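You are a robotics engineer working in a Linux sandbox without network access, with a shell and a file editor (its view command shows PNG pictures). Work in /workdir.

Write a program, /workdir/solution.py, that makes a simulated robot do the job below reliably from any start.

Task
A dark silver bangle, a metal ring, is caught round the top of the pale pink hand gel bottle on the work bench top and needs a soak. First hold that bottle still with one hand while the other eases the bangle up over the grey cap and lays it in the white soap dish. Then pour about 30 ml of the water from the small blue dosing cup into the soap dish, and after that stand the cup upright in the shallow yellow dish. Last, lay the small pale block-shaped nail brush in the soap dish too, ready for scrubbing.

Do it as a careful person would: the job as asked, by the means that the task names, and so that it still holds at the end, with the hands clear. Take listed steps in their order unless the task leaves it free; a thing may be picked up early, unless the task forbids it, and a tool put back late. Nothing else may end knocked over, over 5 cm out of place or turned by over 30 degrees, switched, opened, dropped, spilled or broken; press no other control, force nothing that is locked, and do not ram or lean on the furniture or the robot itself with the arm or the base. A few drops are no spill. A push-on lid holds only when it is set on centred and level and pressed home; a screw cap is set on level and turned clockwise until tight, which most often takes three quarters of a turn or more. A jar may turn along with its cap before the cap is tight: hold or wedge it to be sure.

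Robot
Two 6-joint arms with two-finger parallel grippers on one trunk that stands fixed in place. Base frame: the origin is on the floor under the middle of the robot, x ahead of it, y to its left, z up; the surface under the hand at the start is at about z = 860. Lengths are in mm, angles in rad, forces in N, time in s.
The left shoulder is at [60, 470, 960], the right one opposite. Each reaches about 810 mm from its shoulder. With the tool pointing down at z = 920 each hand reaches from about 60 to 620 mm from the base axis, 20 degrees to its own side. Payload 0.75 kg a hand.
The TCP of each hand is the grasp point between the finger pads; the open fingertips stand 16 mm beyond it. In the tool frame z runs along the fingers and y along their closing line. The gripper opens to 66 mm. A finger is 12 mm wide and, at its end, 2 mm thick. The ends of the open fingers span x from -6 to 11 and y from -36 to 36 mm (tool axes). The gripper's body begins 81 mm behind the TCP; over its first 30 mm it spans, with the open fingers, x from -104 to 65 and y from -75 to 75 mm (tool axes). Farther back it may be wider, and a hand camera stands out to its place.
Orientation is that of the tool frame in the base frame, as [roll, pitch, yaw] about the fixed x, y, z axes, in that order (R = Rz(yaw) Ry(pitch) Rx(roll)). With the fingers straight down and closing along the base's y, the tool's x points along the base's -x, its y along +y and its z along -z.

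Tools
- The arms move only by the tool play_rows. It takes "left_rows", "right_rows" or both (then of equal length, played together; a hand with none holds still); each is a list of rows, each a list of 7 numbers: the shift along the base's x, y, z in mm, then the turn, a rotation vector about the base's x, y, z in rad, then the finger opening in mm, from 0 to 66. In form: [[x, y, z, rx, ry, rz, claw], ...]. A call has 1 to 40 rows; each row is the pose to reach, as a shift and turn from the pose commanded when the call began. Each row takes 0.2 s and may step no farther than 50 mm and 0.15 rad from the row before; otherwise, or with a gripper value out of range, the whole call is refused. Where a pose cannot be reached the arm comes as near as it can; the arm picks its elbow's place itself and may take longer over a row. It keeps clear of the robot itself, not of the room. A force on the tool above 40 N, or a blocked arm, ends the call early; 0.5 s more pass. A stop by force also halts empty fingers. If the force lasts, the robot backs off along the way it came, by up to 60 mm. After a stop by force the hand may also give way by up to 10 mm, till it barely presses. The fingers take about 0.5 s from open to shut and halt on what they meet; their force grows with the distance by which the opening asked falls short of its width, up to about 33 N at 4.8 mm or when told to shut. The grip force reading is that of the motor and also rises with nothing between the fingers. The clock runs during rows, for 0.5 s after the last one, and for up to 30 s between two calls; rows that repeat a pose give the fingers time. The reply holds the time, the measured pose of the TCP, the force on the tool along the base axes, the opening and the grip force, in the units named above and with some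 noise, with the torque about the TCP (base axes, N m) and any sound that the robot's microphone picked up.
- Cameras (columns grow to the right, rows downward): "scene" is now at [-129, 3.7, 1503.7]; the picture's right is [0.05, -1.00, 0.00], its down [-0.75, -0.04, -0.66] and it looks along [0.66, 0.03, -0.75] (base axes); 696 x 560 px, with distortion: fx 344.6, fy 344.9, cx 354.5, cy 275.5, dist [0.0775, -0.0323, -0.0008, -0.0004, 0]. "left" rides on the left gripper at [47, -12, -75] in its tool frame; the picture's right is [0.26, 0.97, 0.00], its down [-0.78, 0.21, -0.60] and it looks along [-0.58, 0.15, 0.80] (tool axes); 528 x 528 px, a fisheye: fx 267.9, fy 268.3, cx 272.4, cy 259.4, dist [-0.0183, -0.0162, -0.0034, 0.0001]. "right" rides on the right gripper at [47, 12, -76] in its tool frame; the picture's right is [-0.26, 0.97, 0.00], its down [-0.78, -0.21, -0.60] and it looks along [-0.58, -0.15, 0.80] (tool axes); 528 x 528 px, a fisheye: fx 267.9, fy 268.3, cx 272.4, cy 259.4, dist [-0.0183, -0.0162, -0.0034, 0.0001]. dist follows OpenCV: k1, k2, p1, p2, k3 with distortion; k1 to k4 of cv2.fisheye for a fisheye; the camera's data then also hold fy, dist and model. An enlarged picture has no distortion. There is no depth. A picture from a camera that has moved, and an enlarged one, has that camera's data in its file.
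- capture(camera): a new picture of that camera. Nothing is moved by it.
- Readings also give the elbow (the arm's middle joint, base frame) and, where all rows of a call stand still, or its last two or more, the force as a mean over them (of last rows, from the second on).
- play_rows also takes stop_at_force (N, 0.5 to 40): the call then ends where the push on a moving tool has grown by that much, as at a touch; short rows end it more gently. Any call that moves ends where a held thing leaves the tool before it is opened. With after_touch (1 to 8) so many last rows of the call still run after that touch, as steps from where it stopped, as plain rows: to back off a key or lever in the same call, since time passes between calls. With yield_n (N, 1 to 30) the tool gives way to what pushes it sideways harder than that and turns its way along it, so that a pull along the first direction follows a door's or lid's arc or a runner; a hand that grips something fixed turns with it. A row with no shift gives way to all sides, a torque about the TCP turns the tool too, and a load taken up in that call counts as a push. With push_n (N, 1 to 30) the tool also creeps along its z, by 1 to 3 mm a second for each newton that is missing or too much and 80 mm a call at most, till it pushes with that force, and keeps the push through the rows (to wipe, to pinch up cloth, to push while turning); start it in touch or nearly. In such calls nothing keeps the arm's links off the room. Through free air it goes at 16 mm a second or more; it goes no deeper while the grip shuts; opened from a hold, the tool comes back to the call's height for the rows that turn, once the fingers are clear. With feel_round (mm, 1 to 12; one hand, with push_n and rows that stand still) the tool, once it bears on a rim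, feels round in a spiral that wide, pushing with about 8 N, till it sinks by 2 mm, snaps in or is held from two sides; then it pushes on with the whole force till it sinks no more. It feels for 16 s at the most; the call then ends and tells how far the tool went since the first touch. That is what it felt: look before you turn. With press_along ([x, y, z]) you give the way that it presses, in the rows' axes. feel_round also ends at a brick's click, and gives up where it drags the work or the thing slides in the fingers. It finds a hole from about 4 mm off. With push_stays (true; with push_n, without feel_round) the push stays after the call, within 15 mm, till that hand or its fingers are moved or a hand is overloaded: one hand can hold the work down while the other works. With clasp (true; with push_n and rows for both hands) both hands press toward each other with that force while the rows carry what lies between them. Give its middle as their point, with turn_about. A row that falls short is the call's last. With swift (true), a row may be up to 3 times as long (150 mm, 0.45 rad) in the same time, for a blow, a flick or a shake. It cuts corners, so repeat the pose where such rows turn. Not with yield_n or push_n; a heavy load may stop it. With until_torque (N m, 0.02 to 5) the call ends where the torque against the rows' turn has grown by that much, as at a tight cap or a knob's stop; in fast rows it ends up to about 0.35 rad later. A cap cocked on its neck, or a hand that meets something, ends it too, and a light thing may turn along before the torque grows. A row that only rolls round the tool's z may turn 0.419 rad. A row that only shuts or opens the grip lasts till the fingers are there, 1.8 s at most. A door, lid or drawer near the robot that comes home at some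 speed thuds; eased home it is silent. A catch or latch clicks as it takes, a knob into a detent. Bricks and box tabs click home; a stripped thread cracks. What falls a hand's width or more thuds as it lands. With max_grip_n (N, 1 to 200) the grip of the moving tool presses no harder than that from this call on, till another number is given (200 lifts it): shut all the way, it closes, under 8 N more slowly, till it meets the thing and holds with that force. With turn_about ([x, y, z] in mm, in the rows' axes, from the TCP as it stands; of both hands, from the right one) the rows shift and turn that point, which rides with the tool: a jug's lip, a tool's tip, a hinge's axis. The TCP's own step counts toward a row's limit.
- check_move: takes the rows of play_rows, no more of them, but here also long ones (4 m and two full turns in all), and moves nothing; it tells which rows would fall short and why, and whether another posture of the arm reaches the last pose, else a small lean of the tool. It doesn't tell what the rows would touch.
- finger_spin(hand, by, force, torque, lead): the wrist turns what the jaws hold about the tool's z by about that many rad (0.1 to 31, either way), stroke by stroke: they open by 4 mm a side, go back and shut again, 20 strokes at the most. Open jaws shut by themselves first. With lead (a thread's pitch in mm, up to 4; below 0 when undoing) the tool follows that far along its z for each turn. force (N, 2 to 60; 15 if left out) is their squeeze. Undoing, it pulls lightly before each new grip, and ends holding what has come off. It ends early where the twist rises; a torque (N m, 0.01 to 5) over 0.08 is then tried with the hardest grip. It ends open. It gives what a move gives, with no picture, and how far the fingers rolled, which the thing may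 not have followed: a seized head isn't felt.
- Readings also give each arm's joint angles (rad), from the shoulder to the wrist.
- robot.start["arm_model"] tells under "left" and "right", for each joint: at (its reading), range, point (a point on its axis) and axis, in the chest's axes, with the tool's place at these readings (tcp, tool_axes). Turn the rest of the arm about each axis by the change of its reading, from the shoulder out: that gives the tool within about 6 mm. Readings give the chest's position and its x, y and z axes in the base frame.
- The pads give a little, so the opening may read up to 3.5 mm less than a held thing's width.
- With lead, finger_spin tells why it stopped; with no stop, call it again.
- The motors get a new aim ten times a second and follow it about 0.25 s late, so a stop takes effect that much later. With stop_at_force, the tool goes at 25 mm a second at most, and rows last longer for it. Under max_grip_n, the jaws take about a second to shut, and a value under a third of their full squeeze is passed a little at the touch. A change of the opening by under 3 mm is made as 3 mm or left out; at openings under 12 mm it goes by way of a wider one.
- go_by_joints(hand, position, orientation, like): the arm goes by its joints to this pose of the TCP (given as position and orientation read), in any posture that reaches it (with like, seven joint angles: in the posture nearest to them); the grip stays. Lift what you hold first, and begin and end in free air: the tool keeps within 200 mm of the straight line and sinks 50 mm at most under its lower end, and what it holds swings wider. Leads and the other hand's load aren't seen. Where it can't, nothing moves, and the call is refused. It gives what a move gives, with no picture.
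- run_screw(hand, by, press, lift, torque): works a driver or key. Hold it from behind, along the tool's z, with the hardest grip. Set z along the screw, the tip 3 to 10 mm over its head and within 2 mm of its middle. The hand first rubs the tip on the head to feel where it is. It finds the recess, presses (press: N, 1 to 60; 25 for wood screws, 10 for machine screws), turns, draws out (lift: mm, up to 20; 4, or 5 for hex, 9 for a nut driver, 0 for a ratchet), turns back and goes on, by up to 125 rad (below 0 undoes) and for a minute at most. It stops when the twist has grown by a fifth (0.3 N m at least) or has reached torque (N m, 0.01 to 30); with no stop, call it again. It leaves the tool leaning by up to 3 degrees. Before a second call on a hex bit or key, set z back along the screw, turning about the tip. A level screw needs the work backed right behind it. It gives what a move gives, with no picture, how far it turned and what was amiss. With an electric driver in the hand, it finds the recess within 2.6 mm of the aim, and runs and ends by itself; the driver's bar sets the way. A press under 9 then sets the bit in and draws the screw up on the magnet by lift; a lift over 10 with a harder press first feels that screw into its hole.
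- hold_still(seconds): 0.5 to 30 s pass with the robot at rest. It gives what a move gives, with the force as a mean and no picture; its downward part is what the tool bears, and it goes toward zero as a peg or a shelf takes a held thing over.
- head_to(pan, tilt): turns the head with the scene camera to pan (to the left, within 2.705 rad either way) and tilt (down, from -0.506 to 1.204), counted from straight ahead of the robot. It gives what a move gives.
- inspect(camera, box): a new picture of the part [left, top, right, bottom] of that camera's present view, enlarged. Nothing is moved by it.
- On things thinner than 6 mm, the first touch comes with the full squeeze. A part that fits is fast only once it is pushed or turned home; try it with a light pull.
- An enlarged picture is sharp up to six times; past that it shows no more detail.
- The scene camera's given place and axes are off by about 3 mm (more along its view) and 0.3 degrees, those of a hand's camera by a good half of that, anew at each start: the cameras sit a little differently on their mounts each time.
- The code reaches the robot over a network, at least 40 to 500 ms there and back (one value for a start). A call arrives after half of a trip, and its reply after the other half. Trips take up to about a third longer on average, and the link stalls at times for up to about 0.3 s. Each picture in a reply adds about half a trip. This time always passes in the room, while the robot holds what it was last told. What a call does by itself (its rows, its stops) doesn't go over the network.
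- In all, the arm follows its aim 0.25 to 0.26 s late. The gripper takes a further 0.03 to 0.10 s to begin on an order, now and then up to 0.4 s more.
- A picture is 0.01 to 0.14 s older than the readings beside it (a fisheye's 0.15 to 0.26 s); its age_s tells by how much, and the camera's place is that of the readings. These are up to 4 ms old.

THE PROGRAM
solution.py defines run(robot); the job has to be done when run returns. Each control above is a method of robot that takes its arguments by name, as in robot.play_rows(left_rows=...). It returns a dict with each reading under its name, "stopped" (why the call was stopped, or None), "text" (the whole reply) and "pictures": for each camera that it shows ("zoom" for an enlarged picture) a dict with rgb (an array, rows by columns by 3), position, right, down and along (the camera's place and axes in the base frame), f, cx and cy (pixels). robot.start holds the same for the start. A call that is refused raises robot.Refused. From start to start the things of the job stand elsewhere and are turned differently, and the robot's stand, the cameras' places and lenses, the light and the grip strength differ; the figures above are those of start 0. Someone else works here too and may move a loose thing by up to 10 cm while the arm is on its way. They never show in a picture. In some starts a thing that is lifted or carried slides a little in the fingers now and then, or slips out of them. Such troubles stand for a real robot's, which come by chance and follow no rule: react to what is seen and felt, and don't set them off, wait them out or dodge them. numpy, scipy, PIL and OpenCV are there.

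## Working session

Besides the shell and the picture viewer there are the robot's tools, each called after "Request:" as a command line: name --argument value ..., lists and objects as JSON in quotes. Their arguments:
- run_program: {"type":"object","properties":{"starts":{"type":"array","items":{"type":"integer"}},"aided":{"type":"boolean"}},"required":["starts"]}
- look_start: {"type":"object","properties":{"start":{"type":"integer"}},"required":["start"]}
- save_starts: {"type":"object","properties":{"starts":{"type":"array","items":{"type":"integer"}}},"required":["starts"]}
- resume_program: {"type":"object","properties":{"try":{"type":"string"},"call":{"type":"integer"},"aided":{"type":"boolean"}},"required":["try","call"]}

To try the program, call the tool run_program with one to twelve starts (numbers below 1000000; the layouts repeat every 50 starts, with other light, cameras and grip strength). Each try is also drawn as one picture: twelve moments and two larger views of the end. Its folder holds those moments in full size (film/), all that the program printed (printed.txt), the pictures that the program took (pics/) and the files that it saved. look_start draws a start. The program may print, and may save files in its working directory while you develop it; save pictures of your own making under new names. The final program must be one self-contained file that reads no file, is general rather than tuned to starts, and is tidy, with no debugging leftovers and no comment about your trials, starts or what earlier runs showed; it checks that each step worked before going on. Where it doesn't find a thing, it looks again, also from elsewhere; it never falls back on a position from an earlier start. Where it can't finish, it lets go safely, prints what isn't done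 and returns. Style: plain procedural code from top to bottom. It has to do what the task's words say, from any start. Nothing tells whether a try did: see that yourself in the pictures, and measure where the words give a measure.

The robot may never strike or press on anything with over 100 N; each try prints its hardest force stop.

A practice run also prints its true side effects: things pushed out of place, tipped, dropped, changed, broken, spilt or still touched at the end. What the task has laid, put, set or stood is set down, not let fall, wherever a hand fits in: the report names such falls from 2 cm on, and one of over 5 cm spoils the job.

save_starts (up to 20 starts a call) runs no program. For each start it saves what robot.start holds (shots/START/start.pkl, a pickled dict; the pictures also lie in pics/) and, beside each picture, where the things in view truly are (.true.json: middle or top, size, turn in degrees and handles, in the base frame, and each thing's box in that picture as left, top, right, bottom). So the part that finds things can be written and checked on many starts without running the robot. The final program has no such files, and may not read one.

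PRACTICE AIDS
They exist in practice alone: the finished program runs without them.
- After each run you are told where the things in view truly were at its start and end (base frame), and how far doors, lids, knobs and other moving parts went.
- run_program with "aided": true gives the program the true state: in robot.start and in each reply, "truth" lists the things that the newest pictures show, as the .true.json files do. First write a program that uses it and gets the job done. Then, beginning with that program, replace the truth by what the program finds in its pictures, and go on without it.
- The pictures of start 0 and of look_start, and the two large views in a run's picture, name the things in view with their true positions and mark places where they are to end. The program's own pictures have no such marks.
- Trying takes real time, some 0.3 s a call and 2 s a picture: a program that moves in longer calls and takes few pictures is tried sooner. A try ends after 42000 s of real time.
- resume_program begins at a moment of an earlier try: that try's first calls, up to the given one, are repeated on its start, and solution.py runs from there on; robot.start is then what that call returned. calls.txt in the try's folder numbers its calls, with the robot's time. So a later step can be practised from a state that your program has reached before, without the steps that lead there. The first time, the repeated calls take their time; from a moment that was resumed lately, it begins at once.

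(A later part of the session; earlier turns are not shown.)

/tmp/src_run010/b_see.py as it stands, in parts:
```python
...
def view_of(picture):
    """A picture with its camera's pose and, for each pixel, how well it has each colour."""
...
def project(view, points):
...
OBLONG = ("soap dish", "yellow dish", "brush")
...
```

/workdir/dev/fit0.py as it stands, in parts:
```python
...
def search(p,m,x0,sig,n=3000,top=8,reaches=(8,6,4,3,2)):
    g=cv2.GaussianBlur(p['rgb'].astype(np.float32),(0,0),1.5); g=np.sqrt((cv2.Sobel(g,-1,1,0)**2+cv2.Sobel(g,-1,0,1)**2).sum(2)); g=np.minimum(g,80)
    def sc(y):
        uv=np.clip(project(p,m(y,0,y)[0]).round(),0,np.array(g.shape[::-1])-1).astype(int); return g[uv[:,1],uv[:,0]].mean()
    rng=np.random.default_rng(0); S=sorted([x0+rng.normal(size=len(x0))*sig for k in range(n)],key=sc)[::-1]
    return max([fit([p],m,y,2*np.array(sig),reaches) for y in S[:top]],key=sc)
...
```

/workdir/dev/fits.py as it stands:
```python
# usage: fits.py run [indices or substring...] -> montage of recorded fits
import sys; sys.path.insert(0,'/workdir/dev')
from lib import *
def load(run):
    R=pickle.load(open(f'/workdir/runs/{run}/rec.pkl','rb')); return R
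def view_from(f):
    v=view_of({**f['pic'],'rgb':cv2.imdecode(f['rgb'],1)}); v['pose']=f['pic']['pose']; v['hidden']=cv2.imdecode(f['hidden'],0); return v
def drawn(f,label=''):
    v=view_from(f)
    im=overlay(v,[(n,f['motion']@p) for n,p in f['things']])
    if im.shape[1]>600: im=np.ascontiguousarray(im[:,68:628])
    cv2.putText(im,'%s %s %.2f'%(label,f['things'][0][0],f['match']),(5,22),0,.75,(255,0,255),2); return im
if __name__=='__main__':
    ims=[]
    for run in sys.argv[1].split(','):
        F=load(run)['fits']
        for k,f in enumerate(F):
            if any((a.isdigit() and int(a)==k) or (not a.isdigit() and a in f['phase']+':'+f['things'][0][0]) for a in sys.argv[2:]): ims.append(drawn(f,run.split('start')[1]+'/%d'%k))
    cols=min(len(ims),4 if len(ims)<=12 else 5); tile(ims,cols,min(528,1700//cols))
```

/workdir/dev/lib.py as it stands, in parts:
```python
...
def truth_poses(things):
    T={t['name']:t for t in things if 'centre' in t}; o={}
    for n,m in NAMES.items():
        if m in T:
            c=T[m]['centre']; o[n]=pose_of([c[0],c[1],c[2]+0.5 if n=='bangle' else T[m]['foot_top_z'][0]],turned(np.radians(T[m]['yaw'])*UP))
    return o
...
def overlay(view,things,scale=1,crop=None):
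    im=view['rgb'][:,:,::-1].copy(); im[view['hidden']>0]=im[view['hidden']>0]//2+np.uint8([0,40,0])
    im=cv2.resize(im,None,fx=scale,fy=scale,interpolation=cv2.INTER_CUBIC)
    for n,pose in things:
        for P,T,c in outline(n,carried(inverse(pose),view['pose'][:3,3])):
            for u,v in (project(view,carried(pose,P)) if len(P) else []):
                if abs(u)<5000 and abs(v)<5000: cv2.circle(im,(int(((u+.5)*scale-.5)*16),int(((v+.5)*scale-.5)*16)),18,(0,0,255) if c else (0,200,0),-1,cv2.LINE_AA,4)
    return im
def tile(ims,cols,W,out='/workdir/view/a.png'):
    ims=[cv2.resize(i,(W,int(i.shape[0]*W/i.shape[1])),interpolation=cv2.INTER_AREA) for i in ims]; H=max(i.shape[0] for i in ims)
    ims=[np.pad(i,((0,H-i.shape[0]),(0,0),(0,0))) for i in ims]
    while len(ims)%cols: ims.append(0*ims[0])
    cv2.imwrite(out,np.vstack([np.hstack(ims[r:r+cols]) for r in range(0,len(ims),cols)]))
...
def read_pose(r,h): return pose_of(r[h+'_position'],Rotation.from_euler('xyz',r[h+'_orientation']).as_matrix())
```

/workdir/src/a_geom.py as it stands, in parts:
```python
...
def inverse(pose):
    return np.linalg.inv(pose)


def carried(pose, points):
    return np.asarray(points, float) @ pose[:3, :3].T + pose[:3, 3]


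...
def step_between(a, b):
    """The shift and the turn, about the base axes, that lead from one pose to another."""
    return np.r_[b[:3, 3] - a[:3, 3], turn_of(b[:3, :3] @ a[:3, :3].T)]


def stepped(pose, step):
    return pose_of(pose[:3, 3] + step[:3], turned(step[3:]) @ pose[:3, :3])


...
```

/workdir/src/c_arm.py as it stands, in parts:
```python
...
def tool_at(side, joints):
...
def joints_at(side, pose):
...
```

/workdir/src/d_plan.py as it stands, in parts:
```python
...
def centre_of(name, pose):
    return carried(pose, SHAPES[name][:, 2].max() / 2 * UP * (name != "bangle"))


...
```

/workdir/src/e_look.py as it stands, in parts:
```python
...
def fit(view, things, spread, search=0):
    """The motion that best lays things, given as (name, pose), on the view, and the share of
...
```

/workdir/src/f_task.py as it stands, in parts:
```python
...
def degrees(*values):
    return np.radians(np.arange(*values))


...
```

View /workdir/view/a.png

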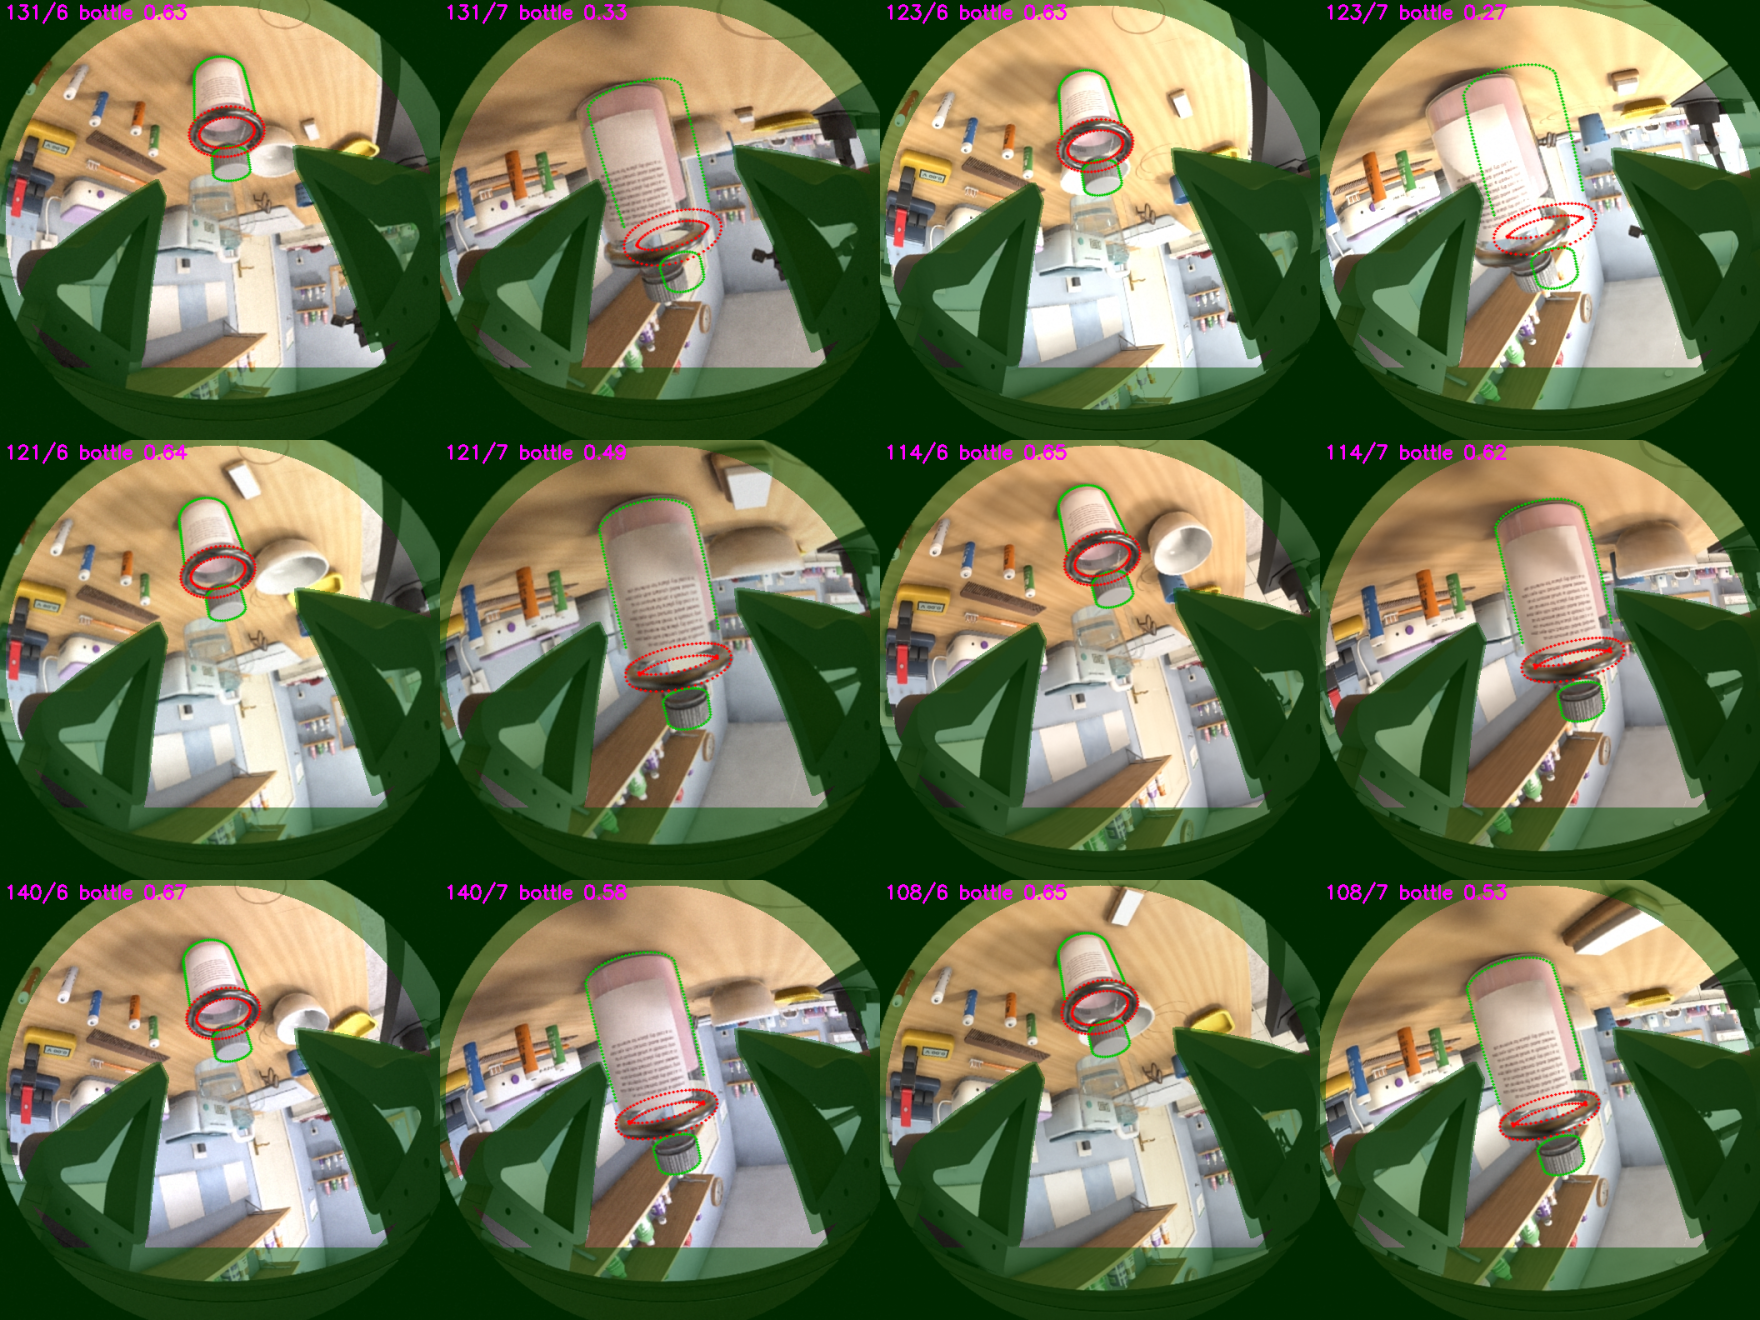

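```bash
cd /workdir; cat > dev/errdata.py <<'E'
import sys,re; sys.path.insert(0,'/workdir/dev')
from fits import *
import os
D={}
st=pickle.load(open('/workdir/shots/0/start.pkl','rb'))
for run in sorted(os.path.basename(r) for a in sys.argv[1:] for r in glob.glob(f'/workdir/runs/{a}_*')):
    F=load(run)['fits']; err={'l':np.zeros(6),'r':np.zeros(6)}; k=None; lines=open(f'/workdir/runs/{run}/log.txt').read().splitlines()
    for i,l in enumerate(lines):
        m=re.search(r'FIT (\d+) \S+/look ',l)
        if not m: continue
        k=int(m[1]); f=F[k]; m=re.search(r'err ([lr]) \[(.*)\] \[(.*)\]',lines[i+1])
        h=m[1] if m else ('r' if 'right' in lines[i+1] or 'hold_bottle' in l else 'l'); side={'l':'left','r':'right'}[h]
        if not m:
            if 'brush' in l: continue
            f['motion'],f['match']=fit(view_from(f),f['things'],f['spread'],45); c=centre_of(*f['things'][0]); print(run,k,f['things'][0][0],'%.2f'%f['match'],carried(f['motion'],c)-c)
        mount=inverse(read_pose(st,side))@view_of(st['pictures'][side])['pose']
        tool=f['pic']['pose']@inverse(mount); read=stepped(tool,-err[h]); true=inverse(f['motion'])@tool
        if m: err[h]=np.r_[np.array(m[2].split(),float),np.radians(np.array(m[3].split(),float))]
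        D.setdefault((run,side),[]).append(dict(read=read,meas=step_between(read,true),centre=centre_of(*f['things'][0]),eye=f['pic']['pose'][:3,3],name=f['things'][0][0],phase=f['phase'],match=f['match'],k=k))
pickle.dump(D,open('/workdir/dev/err.pkl','wb')); print(len(D),sum(map(len,D.values())))
E
python3 dev/errdata.py 010 011
cat > dev/errfit.py <<'E'
import sys; sys.path.insert(0,'/workdir/dev')
from lib import *
from scipy.optimize import minimize
D=pickle.load(open('/workdir/dev/err.pkl','rb'))
def jac(side,pose):
    q=joints_at(side,pose); p=tool_at(side,q)
    return q,np.stack([step_between(p,tool_at(side,q+1e-4*e))/1e-4 for e in np.eye(6)],1)
S=[]
for (run,side),L in D.items():
    o=[]
    for d in L:
        if d['match']<0.44: continue
        q,J=jac(side,d['read']); E=np.eye(6); E[:3,3:]=np.cross(d['centre']-d['read'][:3,3],np.eye(3))
        s=d['centre']-d['eye']; R=np.diag([.5,.5,.5,.02,.02,.03 if d['name'] in OBLONG else 9])**2; R[:3,:3]+=np.outer(s,s)*.008**2
        T=np.kron(np.eye(2),d['read'][:3,:3])
        o.append(dict(q=q,J=J,T=T,E=E,y=E@d['meas'],R=R,phase=d['phase'],side=side,read=d['read'],run=run,name=d['name']))
    S.append(o)
def run(p,model,show=False):
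    nll=0; res={}; p=abs(p); worst=[]
    sj=p[:6]*0.01; Q=np.diag(np.r_[[p[6]]*3,[p[7]*.01]*3])**2
    for o in S:
        P0=np.diag(np.r_[sj,[p[6]]*3,[p[7]*.01]*3,[p[11]*(model>1)]*3,[p[12]*.01*(model>1)]*3]**2); P=P0.copy(); x=np.zeros(18); prev=None; last=None
        for d in o:
            key=d['phase'].split('/')[0][:5]+d['phase'].split('/')[-2][:8]
            if prev is not None:
                st=step_between(prev['read'],d['read']); L=max(np.linalg.norm(st[:3]),330*np.linalg.norm(st[3:])) if key==last else 800
                a=np.exp(-L/(1000*np.r_[[p[10]]*6,[p[8]]*3,[p[9]]*3,[1e9]*6])); x=a*x; P=np.outer(a,a)*P+(1-a*a)*P0
            prev=d; H=d['E']@np.hstack([d['J'],np.eye(6),d['T']])
            r=d['y']-H@x; C=H@P@H.T+d['R']; W=np.linalg.inv(C); m=r@W@r; nll+=.5*(m+np.linalg.slogdet(C)[1])
            K=P@H.T@W; x=x+K@r; P=P-K@H@P
            res.setdefault(key+('2' if key==last else '1'),[]).append((np.linalg.norm(r[:3]),np.sqrt(np.trace(C[:3,:3])/3))); last=key; worst.append((round(m),d['run'][9:],key,r[:3].round()))
    if show:
        for k,v in res.items(): v=np.array(v); print('   %s n %d miss %.0f/%.0f sigma %.1f'%(k,len(v),np.median(v[:,0]),v[:,0].max(),np.median(v[:,1])))
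        print(sorted(worst,key=lambda w:-w[0])[:6])
    return nll
for model in (1,2):
    p=np.r_[1.3,.5,.5,4,2.4,3.5,4,2,1,3,20,1,1.]; free=np.arange(11) if model==1 else np.arange(13)
    def f(v): q=p.copy(); q[free]=v; return run(q,model)
    r=minimize(f,p[free],method='L-BFGS-B',options=dict(maxiter=30)); p[free]=r.x; print(model,round(r.fun),p.round(2)); run(p,model,True)
E
time python3 dev/errfit.py
```

```text
011_start106 7 bottle 0.48 [ 17.95 -11.51   0.04]
011_start106 21 bottle 0.43 [ 12.38 -12.51   0.84]
011_start106 41 soap dish 0.94 [42.45 43.5   7.11]
011_start123 7 bottle 0.56 [ 25.27 -13.06   2.13]
011_start123 21 bottle 0.55 [ 23.88 -11.16   2.09]
011_start123 35 bottle 0.52 [16.85 -9.77  4.76]
011_start123 49 bottle 0.37 [ 21.37  -9.48 -30.96]
011_start123 63 bottle 0.54 [20.23 -5.88 -0.41]
011_start128 7 bottle 0.52 [16.   -6.    1.07]
011_start128 21 bottle 0.52 [15.39 -5.03  1.05]
011_start131 7 bottle 0.58 [20.62 -5.43 12.98]
011_start131 21 bottle 0.61 [18.67 -5.66 11.51]
011_start131 35 bottle 0.60 [18.87 -3.6  11.65]
011_start131 49 bottle 0.59 [18.43 -4.04 11.61]
011_start131 63 bottle 0.60 [18.33 -3.65 10.88]
30 300
1 -394 [ 1.49  0.03  0.09  8.53  1.87  4.35  4.17  1.26  8.25  0.81 26.32  1.    1.  ]
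   soak_hold_bot1 n 16 miss 10/24 sigma 16.6
   soak_hold_bot2 n 38 miss 4/15 sigma 3.2
   lay_btake_bru1 n 14 miss 6/15 sigma 6.5
   lay_btake_bru2 n 14 miss 3/6 sigma 2.2
   lay_blay_in_s1 n 14 miss 6/9 sigma 5.7
   lay_blay_in_s2 n 17 miss 2/4 sigma 2.2
   soak_ease_off1 n 14 miss 13/18 sigma 12.7
   soak_ease_off2 n 28 miss 3/8 sigma 1.7
   soak_lay_in_s1 n 14 miss 11/58 sigma 6.7
   soak_lay_in_s2 n 18 miss 2/44 sigma 2.2
   pour_take_cup1 n 14 miss 6/17 sigma 5.6
   pour_take_cup2 n 14 miss 7/13 sigma 3.0
   pour_pour1 n 14 miss 4/6 sigma 5.4
   pour_pour2 n 40 miss 2/4 sigma 2.0
   standstand_cu1 n 14 miss 4/7 sigma 5.3
   standstand_cu2 n 15 miss 2/3 sigma 2.1
[(169, '106', 'soak_lay_in_s', array([35., 25.,  8.])), (114, '106', 'soak_lay_in_s', array([-40., -41.,  -8.])), (66, '121', 'lay_blay_in_s', array([ 0., -1., -2.])), (42, '128', 'lay_blay_in_s', array([-2.,  0., -1.])), (40, '123', 'soak_hold_bot', array([ 0., -4., -3.])), (38, '108', 'lay_btake_bru', array([2., 2., 1.]))]
2 -395 [ 1.52 -0.01 -0.09  7.81  1.89  4.03  4.05  1.34  7.42 -0.66 26.28  0.77 -0.01]
   soak_hold_bot1 n 16 miss 10/24 sigma 15.5
   soak_hold_bot2 n 38 miss 4/15 sigma 3.1
   lay_btake_bru1 n 14 miss 6/14 sigma 6.3
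   lay_btake_bru2 n 14 miss 3/6 sigma 2.2
   lay_blay_in_s1 n 14 miss 6/9 sigma 5.5
   lay_blay_in_s2 n 17 miss 2/4 sigma 2.2
   soak_ease_off1 n 14 miss 13/18 sigma 12.2
   soak_ease_off2 n 28 miss 3/8 sigma 1.7
   soak_lay_in_s1 n 14 miss 11/59 sigma 6.5
   soak_lay_in_s2 n 18 miss 2/44 sigma 2.2
   pour_take_cup1 n 14 miss 6/19 sigma 5.4
   pour_take_cup2 n 14 miss 7/14 sigma 3.0
   pour_pour1 n 14 miss 4/6 sigma 5.3
   pour_pour2 n 40 miss 2/4 sigma 2.0
   standstand_cu1 n 14 miss 4/7 sigma 5.2
   standstand_cu2 n 15 miss 2/3 sigma 2.1
[(174, '106', 'soak_lay_in_s', array([35., 26.,  8.])), (116, '106', 'soak_lay_in_s', array([-41., -42.,  -8.])), (64, '121', 'lay_blay_in_s', array([-0., -1., -2.])), (41, '128', 'lay_blay_in_s', array([-2.,  0., -1.])), (39, '123', 'soak_hold_bot', array([ 0., -4., -3.])), (37, '108', 'lay_btake_bru', array([2., 2., 1.]))]
real	0m25.231s
user	0m31.120s
sys	0m0.036s
```

```bash
cd /workdir; python3 - <<'E'
import re
s=open('dev/errfit.py').read()
s=s.replace("if d['match']<0.44: continue","if d['match']<0.44 or (run.endswith('106') and d['k']==41): continue")
s=s.replace("last=key; worst","(show and key.endswith('hold_bot') and (key!=last or len(res[key+'2'])and d is o[1]) and print(d['run'],'r',r[:3].round(),np.degrees(r[3:5]).round(1),'q',np.degrees(d['q']).round(),'x',np.degrees(x[:6]).round(1))); last=key; worst")
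s=s.replace("for model in (1,2)","for model in (1,)")
open('dev/errfit.py','w').write(s)
E
python3 dev/errfit.py
```

```text
1 -656 [ 1.24 -0.01 -0.31  3.36  2.3   3.46  4.2   1.04 11.9  14.25 85.28  1.    1.  ]
010_start0 r [ 1.  0. -1.] [-1.3  0.7] q [-26.   2.  97. -34.  57.  55.] x [-0.1  0.  -0.   0.4 -0.  -0.4]
010_start0 r [-6. -4. -9.] [-1.5  1.8] q [ -19.   12.  128. -108.   49.  140.] x [-0.5  0.   0.1  0.9 -1.9 -1.8]
010_start1 r [ 2. -8.  0.] [-1.4  0.6] q [-21.  10.  88. -35.  62.  58.] x [ 0.3 -0.  -0.   0.9  0.1 -0.4]
010_start1 r [ 0. -7. -3.] [-0.6  0.1] q [ -15.   19.  118. -102.   51.  134.] x [ 0.4  0.   0.1  0.1 -0.7 -0.3]
010_start13 r [ 6. -4.  2.] [-1.1 -1.2] q [-15.   7.  91. -38.  65.  64.] x [ 0.1 -0.  -0.   0.4 -0.7  0.6]
010_start13 r [-3. -4. -6.] [-0.7 -0.3] q [ -8.  18. 120. -95.  56. 132.] x [-0.1 -0.   0.   0.3 -2.   0.4]
010_start2 r [3. 7. 6.] [1.1 1.5] q [-17.  -2. 103. -38.  61.  64.] x [ 0.1 -0.  -0.  -1.4 -0.4 -1. ]
010_start2 r [ 0. -6. -2.] [-0.8  0.7] q [ -10.   11.  132. -100.   54.  141.] x [ 0.2  0.   0.  -2.1 -1.1 -1.1]
011_start101 r [-9. -4.  1.] [-1.1  0.8] q [-19.   3.  96. -36.  62.  61.] x [-0.  -0.  -0.   0.4  1.   0.1]
011_start101 r [-4. -7. -8.] [-1.7  1. ] q [ -16.   19.  120. -104.   50.  137.] x [-0.3  0.   0.1 -0.  -0.7 -0.3]
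011_start106 r [ -4. -16. -18.] [-7.1 -0.8] q [-12.  -6. 107. -39.  64.  69.] x [-0.4  0.   0.   4.6  0.6  0.8]
011_start106 r [-5.  2. -5.] [ 1.7 -0.7] q [  -7.   13.  130. -102.   61.  139.] x [-0.8  0.   0.   5.1 -0.2  0.5]
011_start108 r [ 2. -1. -1.] [-1.5  1.4] q [-26.  10.  88. -33.  58.  53.] x [ 0.   0.  -0.   0.5  0.1 -0.9]
011_start108 r [-8. -2. -8.] [-1.4  2.4] q [ -23.   21.  114. -107.   45.  134.] x [-0.6  0.   0.1  1.4 -1.6 -2.8]
011_start113 r [-2. -2.  3.] [-1.3 -1. ] q [-12.   3.  97. -38.  65.  67.] x [-0.1 -0.  -0.   0.3  0.2  0.9]
011_start113 r [ -9.  -7. -10.] [-2.1  1.2] q [ -9.  18. 120. -97.  55. 134.] x [-0.7  0.   0.1  0.4 -2.4  0.2]
011_start114 r [7. 0. 8.] [0.6 0.3] q [-19.   8.  92. -37.  61.  61.] x [ 0.4 -0.  -0.1 -0.9 -0.8 -0.4]
011_start114 r [ 3. -4. -1.] [ 0. -1.] q [-16.  19. 117. -99.  49. 132.] x [ 0.6 -0.  -0.  -1.9 -0.8  0.4]
011_start121 r [-0. -4. -2.] [-2.3 -0.4] q [-19.   6.  92. -36.  62.  60.] x [-0.1 -0.  -0.   1.1  0.1  0.4]
011_start121 r [ 2. -4. -1.] [-0.9 -1.3] q [ -16.   20.  117. -102.   51.  134.] x [ 0.1  0.   0.   0.4 -0.   1.5]
011_start123 r [-10. -11. -18.] [-6.7  0.8] q [-14.  -6. 107. -38.  63.  67.] x [-0.7  0.   0.1  4.1  1.4  0.2]
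011_start123 r [-13.   5.  -8.] [5.1 0.3] q [  -9.   12.  131. -105.   59.  142.] x [-1.6  0.   0.   6.  -0.1 -2.1]
011_start128 r [-6. -6. -9.] [-3.9  0.8] q [-30.  -0. 100. -32.  54.  52.] x [-0.3  0.   0.   1.9  1.2 -0.1]
011_start128 r [-10.   0.  -7.] [-1.8  1.6] q [ -26.   15.  125. -116.   47.  143.] x [-1.   0.   0.1  3.1 -0.2 -1.5]
011_start131 r [10. -6. -5.] [-5.  -4.8] q [-29.   1.  99. -33.  55.  53.] x [-0.4 -0.  -0.   3.  -0.9  2.6]
011_start131 r [-11.   2.  -9.] [-1.9 -0.7] q [ -25.   16.  123. -112.   48.  135.] x [-1.2  0.   0.   4.4 -2.5  2.3]
011_start137 r [ -5.  -5. -13.] [-5.   1.4] q [-14.  -5. 106. -39.  63.  67.] x [-0.5  0.   0.   2.8  0.7 -0.5]
011_start137 r [-2.  4.  2.] [-1.  -0.1] q [  -9.   12.  130. -102.   59.  141.] x [-0.7  0.   0.   3.4  1.  -0.4]
011_start138 r [ 8. -2.  2.] [-1.3 -0.4] q [-18.   8.  90. -36.  62.  61.] x [ 0.1 -0.  -0.   0.5 -0.8 -0.1]
011_start138 r [-2. -4. -4.] [-0.2  0. ] q [ -16.   20.  116. -100.   51.  132.] x [ 0.   0.   0.   0.3 -1.7 -0.2]
011_start140 r [-1. -9. -5.] [-3.1 -0.1] q [-11.   3.  96. -38.  66.  68.] x [-0.  -0.  -0.   1.9  0.2  0.2]
011_start140 r [-6. -2. -7.] [-1.   0.6] q [ -8.  18. 120. -97.  57. 135.] x [-0.5  0.   0.1  2.1 -1.4 -0.4]
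   soak_hold_bot1 n 16 miss 10/24 sigma 9.5
   soak_hold_bot2 n 38 miss 4/16 sigma 1.8
   lay_btake_bru1 n 14 miss 5/12 sigma 3.1
   lay_btake_bru2 n 14 miss 2/5 sigma 1.6
   lay_blay_in_s1 n 14 miss 5/9 sigma 2.7
   lay_blay_in_s2 n 17 miss 1/4 sigma 1.5
   soak_ease_off1 n 14 miss 13/18 sigma 9.2
   soak_ease_off2 n 28 miss 3/9 sigma 1.6
   soak_lay_in_s1 n 14 miss 9/11 sigma 3.4
   soak_lay_in_s2 n 17 miss 2/4 sigma 1.6
   pour_take_cup1 n 14 miss 6/12 sigma 2.9
   pour_take_cup2 n 14 miss 6/12 sigma 2.4
   pour_pour1 n 14 miss 4/5 sigma 2.7
   pour_pour2 n 40 miss 2/4 sigma 1.4
   standstand_cu1 n 14 miss 3/5 sigma 2.8
   standstand_cu2 n 15 miss 2/3 sigma 1.5
[(81, '121', 'lay_blay_in_s', array([ 1., -1., -2.])), (54, '128', 'lay_blay_in_s', array([-2.,  0., -2.])), (44, '123', 'soak_hold_bot', array([ 1., -4., -2.])), (42, '108', 'lay_btake_bru', array([1., 2., 1.])), (40, '123', 'soak_hold_bot', array([-13.,   5.,  -8.])), (34, '1', 'pour_take_cup', array([-6.,  3., 10.]))]
```

```bash
cd /workdir; cat > dev/errfit.py <<'E'
import sys; sys.path.insert(0,'/workdir/dev')
from lib import *
from scipy.optimize import minimize
D=pickle.load(open('/workdir/dev/err.pkl','rb'))
def jac(side,pose):
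    q=joints_at(side,pose); p=tool_at(side,q)
    return q,np.stack([step_between(p,tool_at(side,q+1e-4*e))/1e-4 for e in np.eye(6)],1)
S=[]
for (run,side),L in D.items():
    o=[]
    for d in L:
        if d['match']<0.44 or (run.endswith('106') and d['k']==41): continue
        if len(o)>=2 and 'hold_bottle' in d['phase'] and run[-3:] in('123','131'): continue
        q,J=jac(side,d['read']); E=np.eye(6); E[:3,3:]=np.cross(d['centre']-d['read'][:3,3],np.eye(3))
        s=d['centre']-d['eye']; R=np.diag([.7,.7,.7,.025,.025,.03 if d['name'] in OBLONG else 9])**2; R[:3,:3]+=np.outer(s,s)*.012**2
        G=[]
        for off in ([0,0,-110],[-30,0,0]):
            c=d['read'][:3,:3]@off; G.append(-((J[2] if off[2] else 0)+np.cross(J[3:].T,c)[:,2]))
        tq=G[0]+0.3*G[1]; tq[5]=G[1][5]
        o.append(dict(q=q,J=J,tq=tq,E=E,y=E@d['meas'],R=R,phase=d['phase'],side=side,read=d['read'],run=run,name=d['name']))
    S.append(o)
SC=np.array([1,400,300,90,90,30.])
def run(p,model,show=False):
    nll=0; res={}; worst=[]; mean=p[11:17]*.01; p=abs(p)
    for o in S:
        P0=np.diag(np.r_[p[:6]*.01,[p[6]]*3,[p[7]*.01]*3,p[17:23]*.01*(model>2)]**2); P=P0.copy(); x=np.zeros(18); prev=None; last=None
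        for d in o:
            key=d['phase'].split('/')[0][:5]+d['phase'].split('/')[-2][:8]
            if prev is not None:
                st=step_between(prev['read'],d['read']); L=max(np.linalg.norm(st[:3]),330*np.linalg.norm(st[3:])) if key==last else 800
                a=np.exp(-L/(1000*np.r_[[p[10]]*6,[p[8]]*3,[p[9]]*3,[1e9]*6])); x=a*x; P=np.outer(a,a)*P+(1-a*a)*P0
            g=d['tq']/SC if model!=4 else np.tanh(d['tq']/SC*5)
            prev=d; H=d['E']@np.hstack([d['J'],np.eye(6),d['J']*g])
            r=d['y']-H@x-(model>1)*d['E']@d['J']@(mean*g); C=H@P@H.T+d['R']; W=np.linalg.inv(C); m=r@W@r; nll+=.5*(14*np.log(1+m/8)+np.linalg.slogdet(C)[1])
            K=P@H.T@W; x=x+K@r; P=P-K@H@P
            res.setdefault(key+('2' if key==last else '1'),[]).append((np.linalg.norm(r[:3]),np.sqrt(np.trace(C[:3,:3])/3))); last=key; worst.append((round(m),d['run'][9:],key,r[:3].round().tolist()))
    if show:
        print('  ',' | '.join('%s %.0f/%.0f s%.1f'%(k,np.median(np.array(v)[:,0]),np.array(v)[:,0].max(),np.median(np.array(v)[:,1])) for k,v in res.items()))
        print('  ',sorted(worst,key=lambda w:-w[0])[:5])
    return nll
def go(model):
    p=np.r_[1.3,.5,.5,3.4,2.4,3.5,4,1.2,8,8,50,np.zeros(6),np.ones(6)]; free=np.arange({1:11,2:17,3:23,4:23}[model])
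    def f(v): q=p.copy(); q[free]=v; return run(q,model)
    r=minimize(f,p[free],method='L-BFGS-B',options=dict(maxiter=30)); p[free]=r.x; print(model,round(r.fun),p[:11].round(1),p[11:17].round(1),p[17:].round(1)); run(p,model,True)
from multiprocessing import Pool
Pool(2).map(go,(1,2,3,4))
E
time python3 dev/errfit.py
```

```text
1 -650 [  1.4   0.2  -0.4   3.3   2.5   3.6   3.8   0.5 427.9  18.6 164.5] [0. 0. 0. 0. 0. 0.] [1. 1. 1. 1. 1. 1.]
   soak_hold_bot1 10/24 s9.8 | soak_hold_bot2 6/17 s4.0 | lay_btake_bru1 5/12 s2.8 | lay_btake_bru2 2/3 s1.5 | lay_blay_in_s1 5/8 s2.4 | lay_blay_in_s2 2/6 s1.4 | soak_ease_off1 13/18 s9.8 | soak_ease_off2 3/9 s1.9 | soak_lay_in_s1 8/11 s3.2 | soak_lay_in_s2 4/5 s1.6 | pour_take_cup1 5/13 s2.5 | pour_take_cup2 5/14 s2.0 | pour_pour1 5/7 s2.3 | pour_pour2 2/4 s1.4 | standstand_cu1 3/5 s2.4 | standstand_cu2 2/3 s1.3
   [(61, '121', 'lay_blay_in_s', [2.0, -0.0, -3.0]), (40, '128', 'lay_blay_in_s', [-1.0, 0.0, -3.0]), (33, '1', 'pour_take_cup', [-9.0, 2.0, 10.0]), (31, '123', 'soak_hold_bot', [-13.0, 6.0, -9.0]), (28, '108', 'lay_btake_bru', [1.0, 1.0, 1.0])]
3 -640 [ 1.  -0.  -0.1  2.8  1.9  4.2  3.4  0.5 25.8  8.3 55.6] [ 0.   0.  -0.  -0.4 -0.1  1.1] [ 1.   0.  -0.2 -0.5  0.  -1.4]
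   soak_hold_bot1 9/25 s7.9 | soak_hold_bot2 7/19 s3.6 | lay_btake_bru1 4/12 s3.1 | lay_btake_bru2 2/4 s1.6 | lay_blay_in_s1 5/8 s2.7 | lay_blay_in_s2 2/5 s1.6 | soak_ease_off1 12/18 s7.5 | soak_ease_off2 3/10 s1.9 | soak_lay_in_s1 9/13 s3.5 | soak_lay_in_s2 4/5 s1.7 | pour_take_cup1 5/12 s2.8 | pour_take_cup2 5/13 s2.2 | pour_pour1 4/6 s2.7 | pour_pour2 2/4 s1.5 | standstand_cu1 3/4 s2.8 | standstand_cu2 2/2 s1.5
   [(61, '121', 'lay_blay_in_s', [2.0, -0.0, -3.0]), (39, '128', 'lay_blay_in_s', [-1.0, 0.0, -3.0]), (38, '123', 'soak_hold_bot', [-15.0, 8.0, -9.0]), (28, '108', 'lay_btake_bru', [1.0, 1.0, 1.0]), (26, '1', 'pour_take_cup', [6.0, -11.0, 4.0])]
2 -649 [  1.1  -0.1   0.3   2.9   2.2   3.9   4.5   0.5 109.6   9.7  81.4] [-0.   0.   0.  -0.6 -0.2  1.4] [1. 1. 1. 1. 1. 1.]
   soak_hold_bot1 9/25 s8.9 | soak_hold_bot2 7/19 s4.0 | lay_btake_bru1 4/12 s3.0 | lay_btake_bru2 2/4 s1.5 | lay_blay_in_s1 5/8 s2.6 | lay_blay_in_s2 2/5 s1.5 | soak_ease_off1 13/18 s8.7 | soak_ease_off2 3/9 s1.9 | soak_lay_in_s1 9/13 s3.4 | soak_lay_in_s2 4/5 s1.6 | pour_take_cup1 5/13 s2.7 | pour_take_cup2 5/13 s2.1 | pour_pour1 4/7 s2.5 | pour_pour2 2/4 s1.4 | standstand_cu1 3/4 s2.6 | standstand_cu2 2/3 s1.4
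   [(61, '121', 'lay_blay_in_s', [2.0, -0.0, -3.0]), (39, '128', 'lay_blay_in_s', [-1.0, 0.0, -3.0]), (34, '123', 'soak_hold_bot', [-15.0, 8.0, -9.0]), (28, '1', 'pour_take_cup', [-8.0, 2.0, 10.0]), (28, '108', 'lay_btake_bru', [1.0, 1.0, 1.0])]
4 -645 [ 1.  -0.   0.   2.8  1.9  3.2  3.7  0.4 43.7  8.3 60.8] [-0.   0.1 -0.  -0.2  0.   0.1] [ 1.  -0.   0.3  0.1  0.   2.9]
   soak_hold_bot1 9/25 s8.1 | soak_hold_bot2 7/19 s3.6 | lay_btake_bru1 4/12 s3.0 | lay_btake_bru2 2/4 s1.6 | lay_blay_in_s1 5/8 s2.7 | lay_blay_in_s2 2/5 s1.6 | soak_ease_off1 13/18 s7.7 | soak_ease_off2 3/10 s1.9 | soak_lay_in_s1 9/13 s3.4 | soak_lay_in_s2 4/5 s1.7 | pour_take_cup1 5/13 s2.7 | pour_take_cup2 4/13 s2.1 | pour_pour1 5/7 s2.6 | pour_pour2 2/4 s1.5 | standstand_cu1 3/4 s2.7 | standstand_cu2 2/3 s1.5
   [(61, '121', 'lay_blay_in_s', [2.0, -0.0, -3.0]), (39, '128', 'lay_blay_in_s', [-1.0, -0.0, -3.0]), (38, '123', 'soak_hold_bot', [-15.0, 8.0, -9.0]), (29, '1', 'pour_take_cup', [-8.0, 2.0, 9.0]), (28, '108', 'lay_btake_bru', [1.0, 1.0, 1.0])]
real	0m43.628s
user	1m23.275s
sys	0m0.068s
```

```bash
cd /workdir; python3 - <<'E'
import sys,os; sys.path.insert(0,'dev')
from fits import *
import collections
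S=collections.defaultdict(list); ims=[]
for run in sorted(glob.glob('runs/011_*')):
    R=load(os.path.basename(run))
    for k,f in enumerate(R['fits']):
        ph=f['phase'].split('/')[-1]; n=f['things'][0][0]
        if not ph.startswith(('seen','unmoved')): continue
        T={}
        for t,c,th in R['truth']:
            if t<=f['t']+.01: T.update(truth_poses(th))
        if n not in T: continue
        p=f['motion']@f['things'][0][1]; d=np.hypot(*(centre_of(n,p)-centre_of(n,T[n]))[:2])
        S[ph,n,d<9].append(round(f['match'],2))
        if ph=='seen_in_soap_dish' and (n=='brush' or len(ims)<0): ims.append(drawn(f,run[-3:]+'/%d'%k))
for k,v in sorted(S.items()):
    v=sorted(v); print(k,len(v),v[:6] if k[2] else v[-6:],np.median(v))
tile(ims[:12],4,400)
E
```

```text
('seen_from_above', 'brush', np.False_) 48 [np.float64(0.69), np.float64(0.73), np.float64(0.8), np.float64(0.81), np.float64(0.85), np.float64(0.89)] 0.6
('seen_from_above', 'soap dish', np.False_) 8 [np.float64(0.72), np.float64(0.73), np.float64(0.73), np.float64(0.79), np.float64(0.81), np.float64(0.91)] 0.73
('seen_from_head', 'bottle', np.False_) 2 [np.float64(0.54), np.float64(0.54)] 0.54
('seen_from_head', 'bottle', np.True_) 43 [np.float64(0.54), np.float64(0.57), np.float64(0.57), np.float64(0.58), np.float64(0.58), np.float64(0.61)] 0.83
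('seen_from_head', 'brush', np.False_) 27 [np.float64(0.37), np.float64(0.37), np.float64(0.37), np.float64(0.37), np.float64(0.37), np.float64(0.37)] 0.35
('seen_from_head', 'brush', np.True_) 22 [np.float64(0.78), np.float64(0.79), np.float64(0.8), np.float64(0.81), np.float64(0.81), np.float64(0.81)] 0.835
('seen_from_head', 'cup', np.False_) 2 [np.float64(0.8), np.float64(0.8)] 0.8
('seen_from_head', 'cup', np.True_) 30 [np.float64(0.51), np.float64(0.54), np.float64(0.58), np.float64(0.59), np.float64(0.63), np.float64(0.63)] 0.75
('seen_from_head', 'soap dish', np.False_) 41 [np.float64(0.63), np.float64(0.64), np.float64(0.64), np.float64(0.64), np.float64(0.66), np.float64(0.66)] 0.3
('seen_from_head', 'soap dish', np.True_) 64 [np.float64(0.45), np.float64(0.45), np.float64(0.47), np.float64(0.47), np.float64(0.48), np.float64(0.48)] 0.66
('seen_from_head', 'yellow dish', np.True_) 22 [np.float64(0.46), np.float64(0.48), np.float64(0.48), np.float64(0.49), np.float64(0.49), np.float64(0.51)] 0.575
('seen_in_soap_dish', 'bangle', np.True_) 10 [np.float64(0.47), np.float64(0.49), np.float64(0.51), np.float64(0.52), np.float64(0.52), np.float64(0.52)] 0.52
('seen_in_soap_dish', 'brush', np.False_) 13 [np.float64(0.53), np.float64(0.54), np.float64(0.65), np.float64(0.75), np.float64(0.78), np.float64(0.84)] 0.52
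('seen_in_soap_dish', 'brush', np.True_) 5 [np.float64(0.76), np.float64(0.76), np.float64(0.82), np.float64(0.85), np.float64(0.9)] 0.82
('seen_on_bottle', 'bangle', np.False_) 10 [np.float64(0.13), np.float64(0.13), np.float64(0.14), np.float64(0.15), np.float64(0.15), np.float64(0.17)] 0.13
('seen_on_bottle', 'bangle', np.True_) 24 [np.float64(0.59), np.float64(0.59), np.float64(0.61), np.float64(0.61), np.float64(0.61), np.float64(0.62)] 0.64
('unmoved', 'bangle', np.False_) 1 [np.float64(0.72)] 0.72
('unmoved', 'bangle', np.True_) 11 [np.float64(0.62), np.float64(0.64), np.float64(0.66), np.float64(0.7), np.float64(0.7), np.float64(0.72)] 0.72
('unmoved', 'bottle', np.False_) 24 [np.float64(0.75), np.float64(0.75), np.float64(0.75), np.float64(0.75), np.float64(0.79), np.float64(0.79)] 0.7
('unmoved', 'bottle', np.True_) 46 [np.float64(0.69), np.float64(0.7), np.float64(0.71), np.float64(0.71), np.float64(0.71), np.float64(0.72)] 0.74
('unmoved', 'brush', np.False_) 4 [np.float64(0.04), np.float64(0.09), np.float64(0.1), np.float64(0.17)] 0.095
('unmoved', 'brush', np.True_) 56 [np.float64(0.8), np.float64(0.8), np.float64(0.8), np.float64(0.8), np.float64(0.8), np.float64(0.81)] 0.94
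('unmoved', 'cup', np.False_) 1 [np.float64(0.75)] 0.75
('unmoved', 'cup', np.True_) 63 [np.float64(0.72), np.float64(0.72), np.float64(0.73), np.float64(0.75), np.float64(0.76), np.float64(0.78)] 0.81
('unmoved', 'soap dish', np.False_) 7 [np.float64(0.25), np.float64(0.26), np.float64(0.26), np.float64(0.26), np.float64(0.89), np.float64(0.9)] 0.26
('unmoved', 'soap dish', np.True_) 20 [np.float64(0.71), np.float64(0.72), np.float64(0.72), np.float64(0.72), np.float64(0.72), np.float64(0.72)] 0.875
('unmoved', 'yellow dish', np.True_) 74 [np.float64(0.77), np.float64(0.78), np.float64(0.78), np.float64(0.78), np.float64(0.79), np.float64(0.79)] 0.95
```

View /workdir/view/a.png

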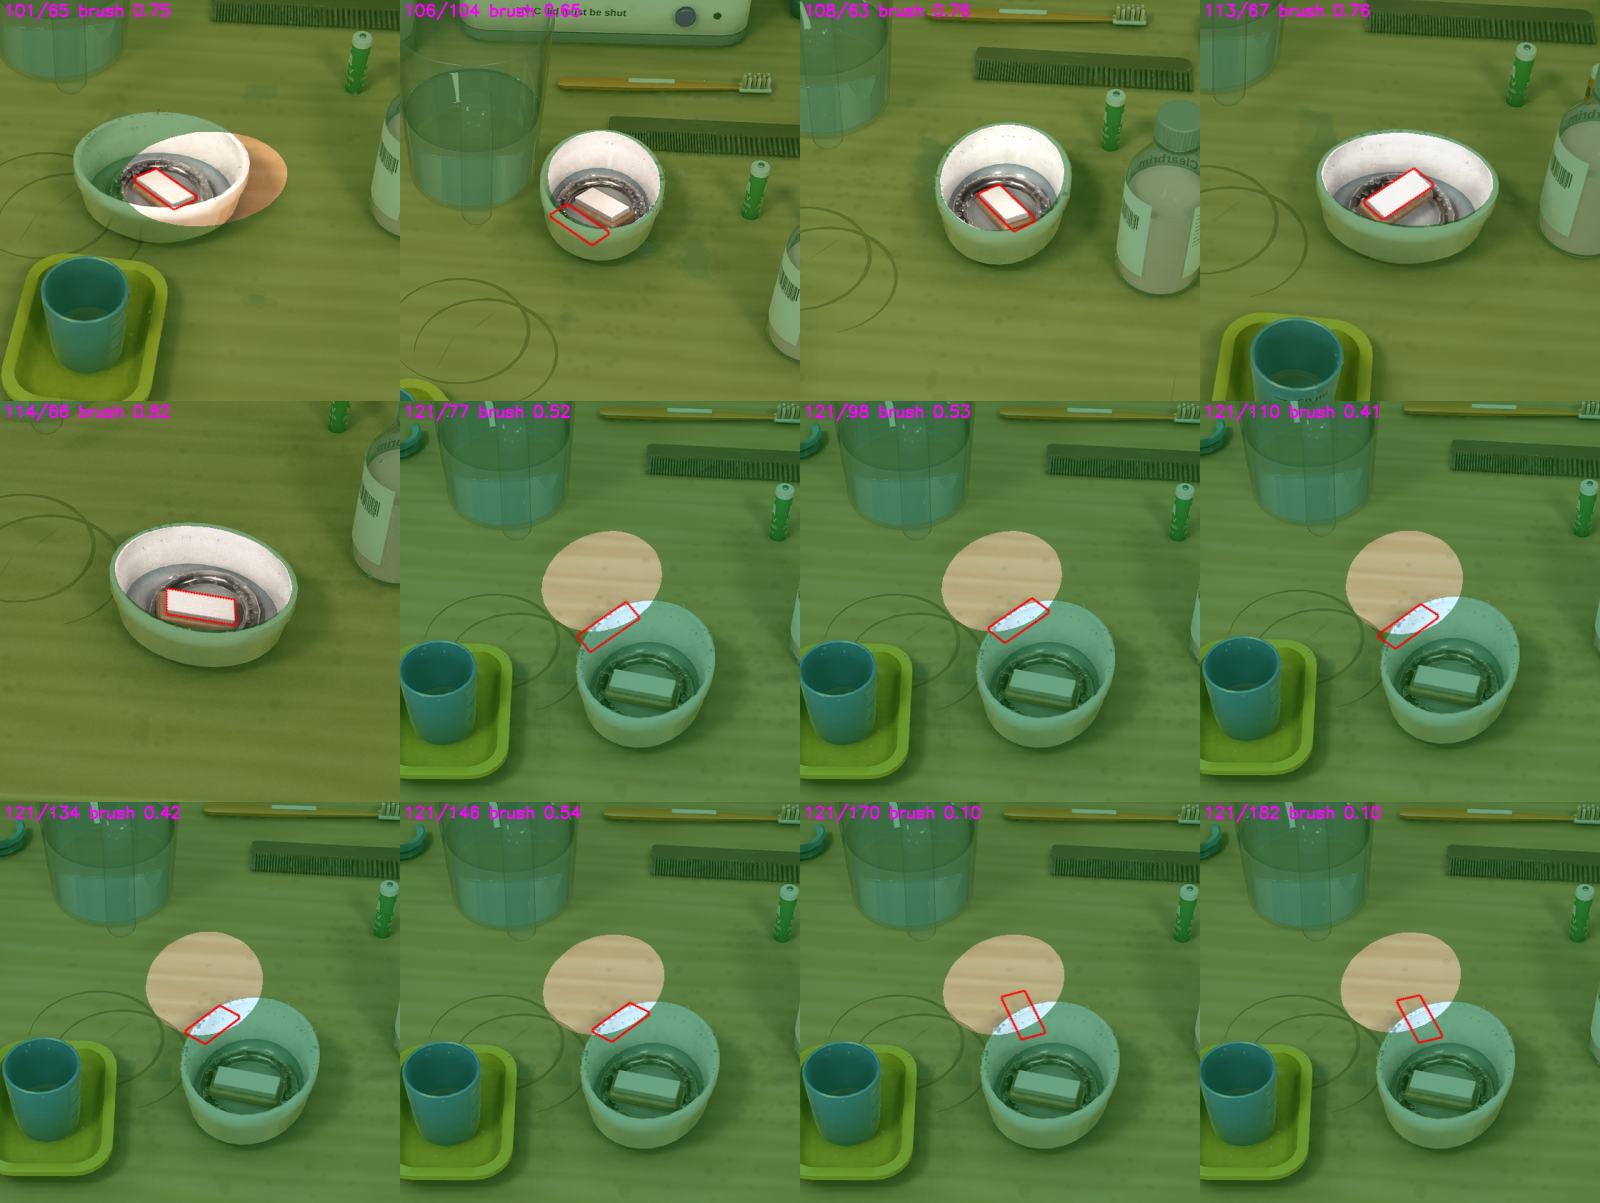

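```bash
cd /workdir; python3 - <<'E'
import sys,os; sys.path.insert(0,'dev')
from fits import *
import collections
S=collections.defaultdict(dict); ims=[]
for run in sorted(glob.glob('runs/011_*')):
    R=load(os.path.basename(run))
    for k,f in enumerate(R['fits']):
        ph=f['phase'].split('/')[-1]; n=f['things'][0][0]
        if ph not in('seen_from_head','seen_in_soap_dish') or n=='brush': continue
        T={}
        for t,c,th in R['truth']:
            if t<=f['t']+.01: T.update(truth_poses(th))
        p=f['motion']@f['things'][0][1]; d=np.hypot(*(centre_of(n,p)-centre_of(n,T[n]))[:2])
        if d<30 and f['match']<S[n].get(run,(9,))[0]: S[n][run]=(f['match'],k,f)
for n,c in (('yellow dish',2),('soap dish',4),('cup',2),('bottle',2),('bangle',2)):
    for run,(m,k,f) in sorted(S[n].items(),key=lambda e:e[1][0])[:c]:
        v=view_from(f); v['hidden']*=0; p=f['motion']@f['things'][0][1]; im=overlay(v,[(n,p)]); u=project(v,centre_of(n,p))[0].astype(int); u=np.clip(u,180,[696-180,560-180])
        im=np.ascontiguousarray(im[u[1]-180:u[1]+180,u[0]-180:u[0]+180]); cv2.putText(im,'%s/%d %.2f'%(run[-3:],k,m),(5,20),0,.7,(255,0,255),2); ims.append(im)
tile(ims,4,440)
E
```

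```text
(no output)
```

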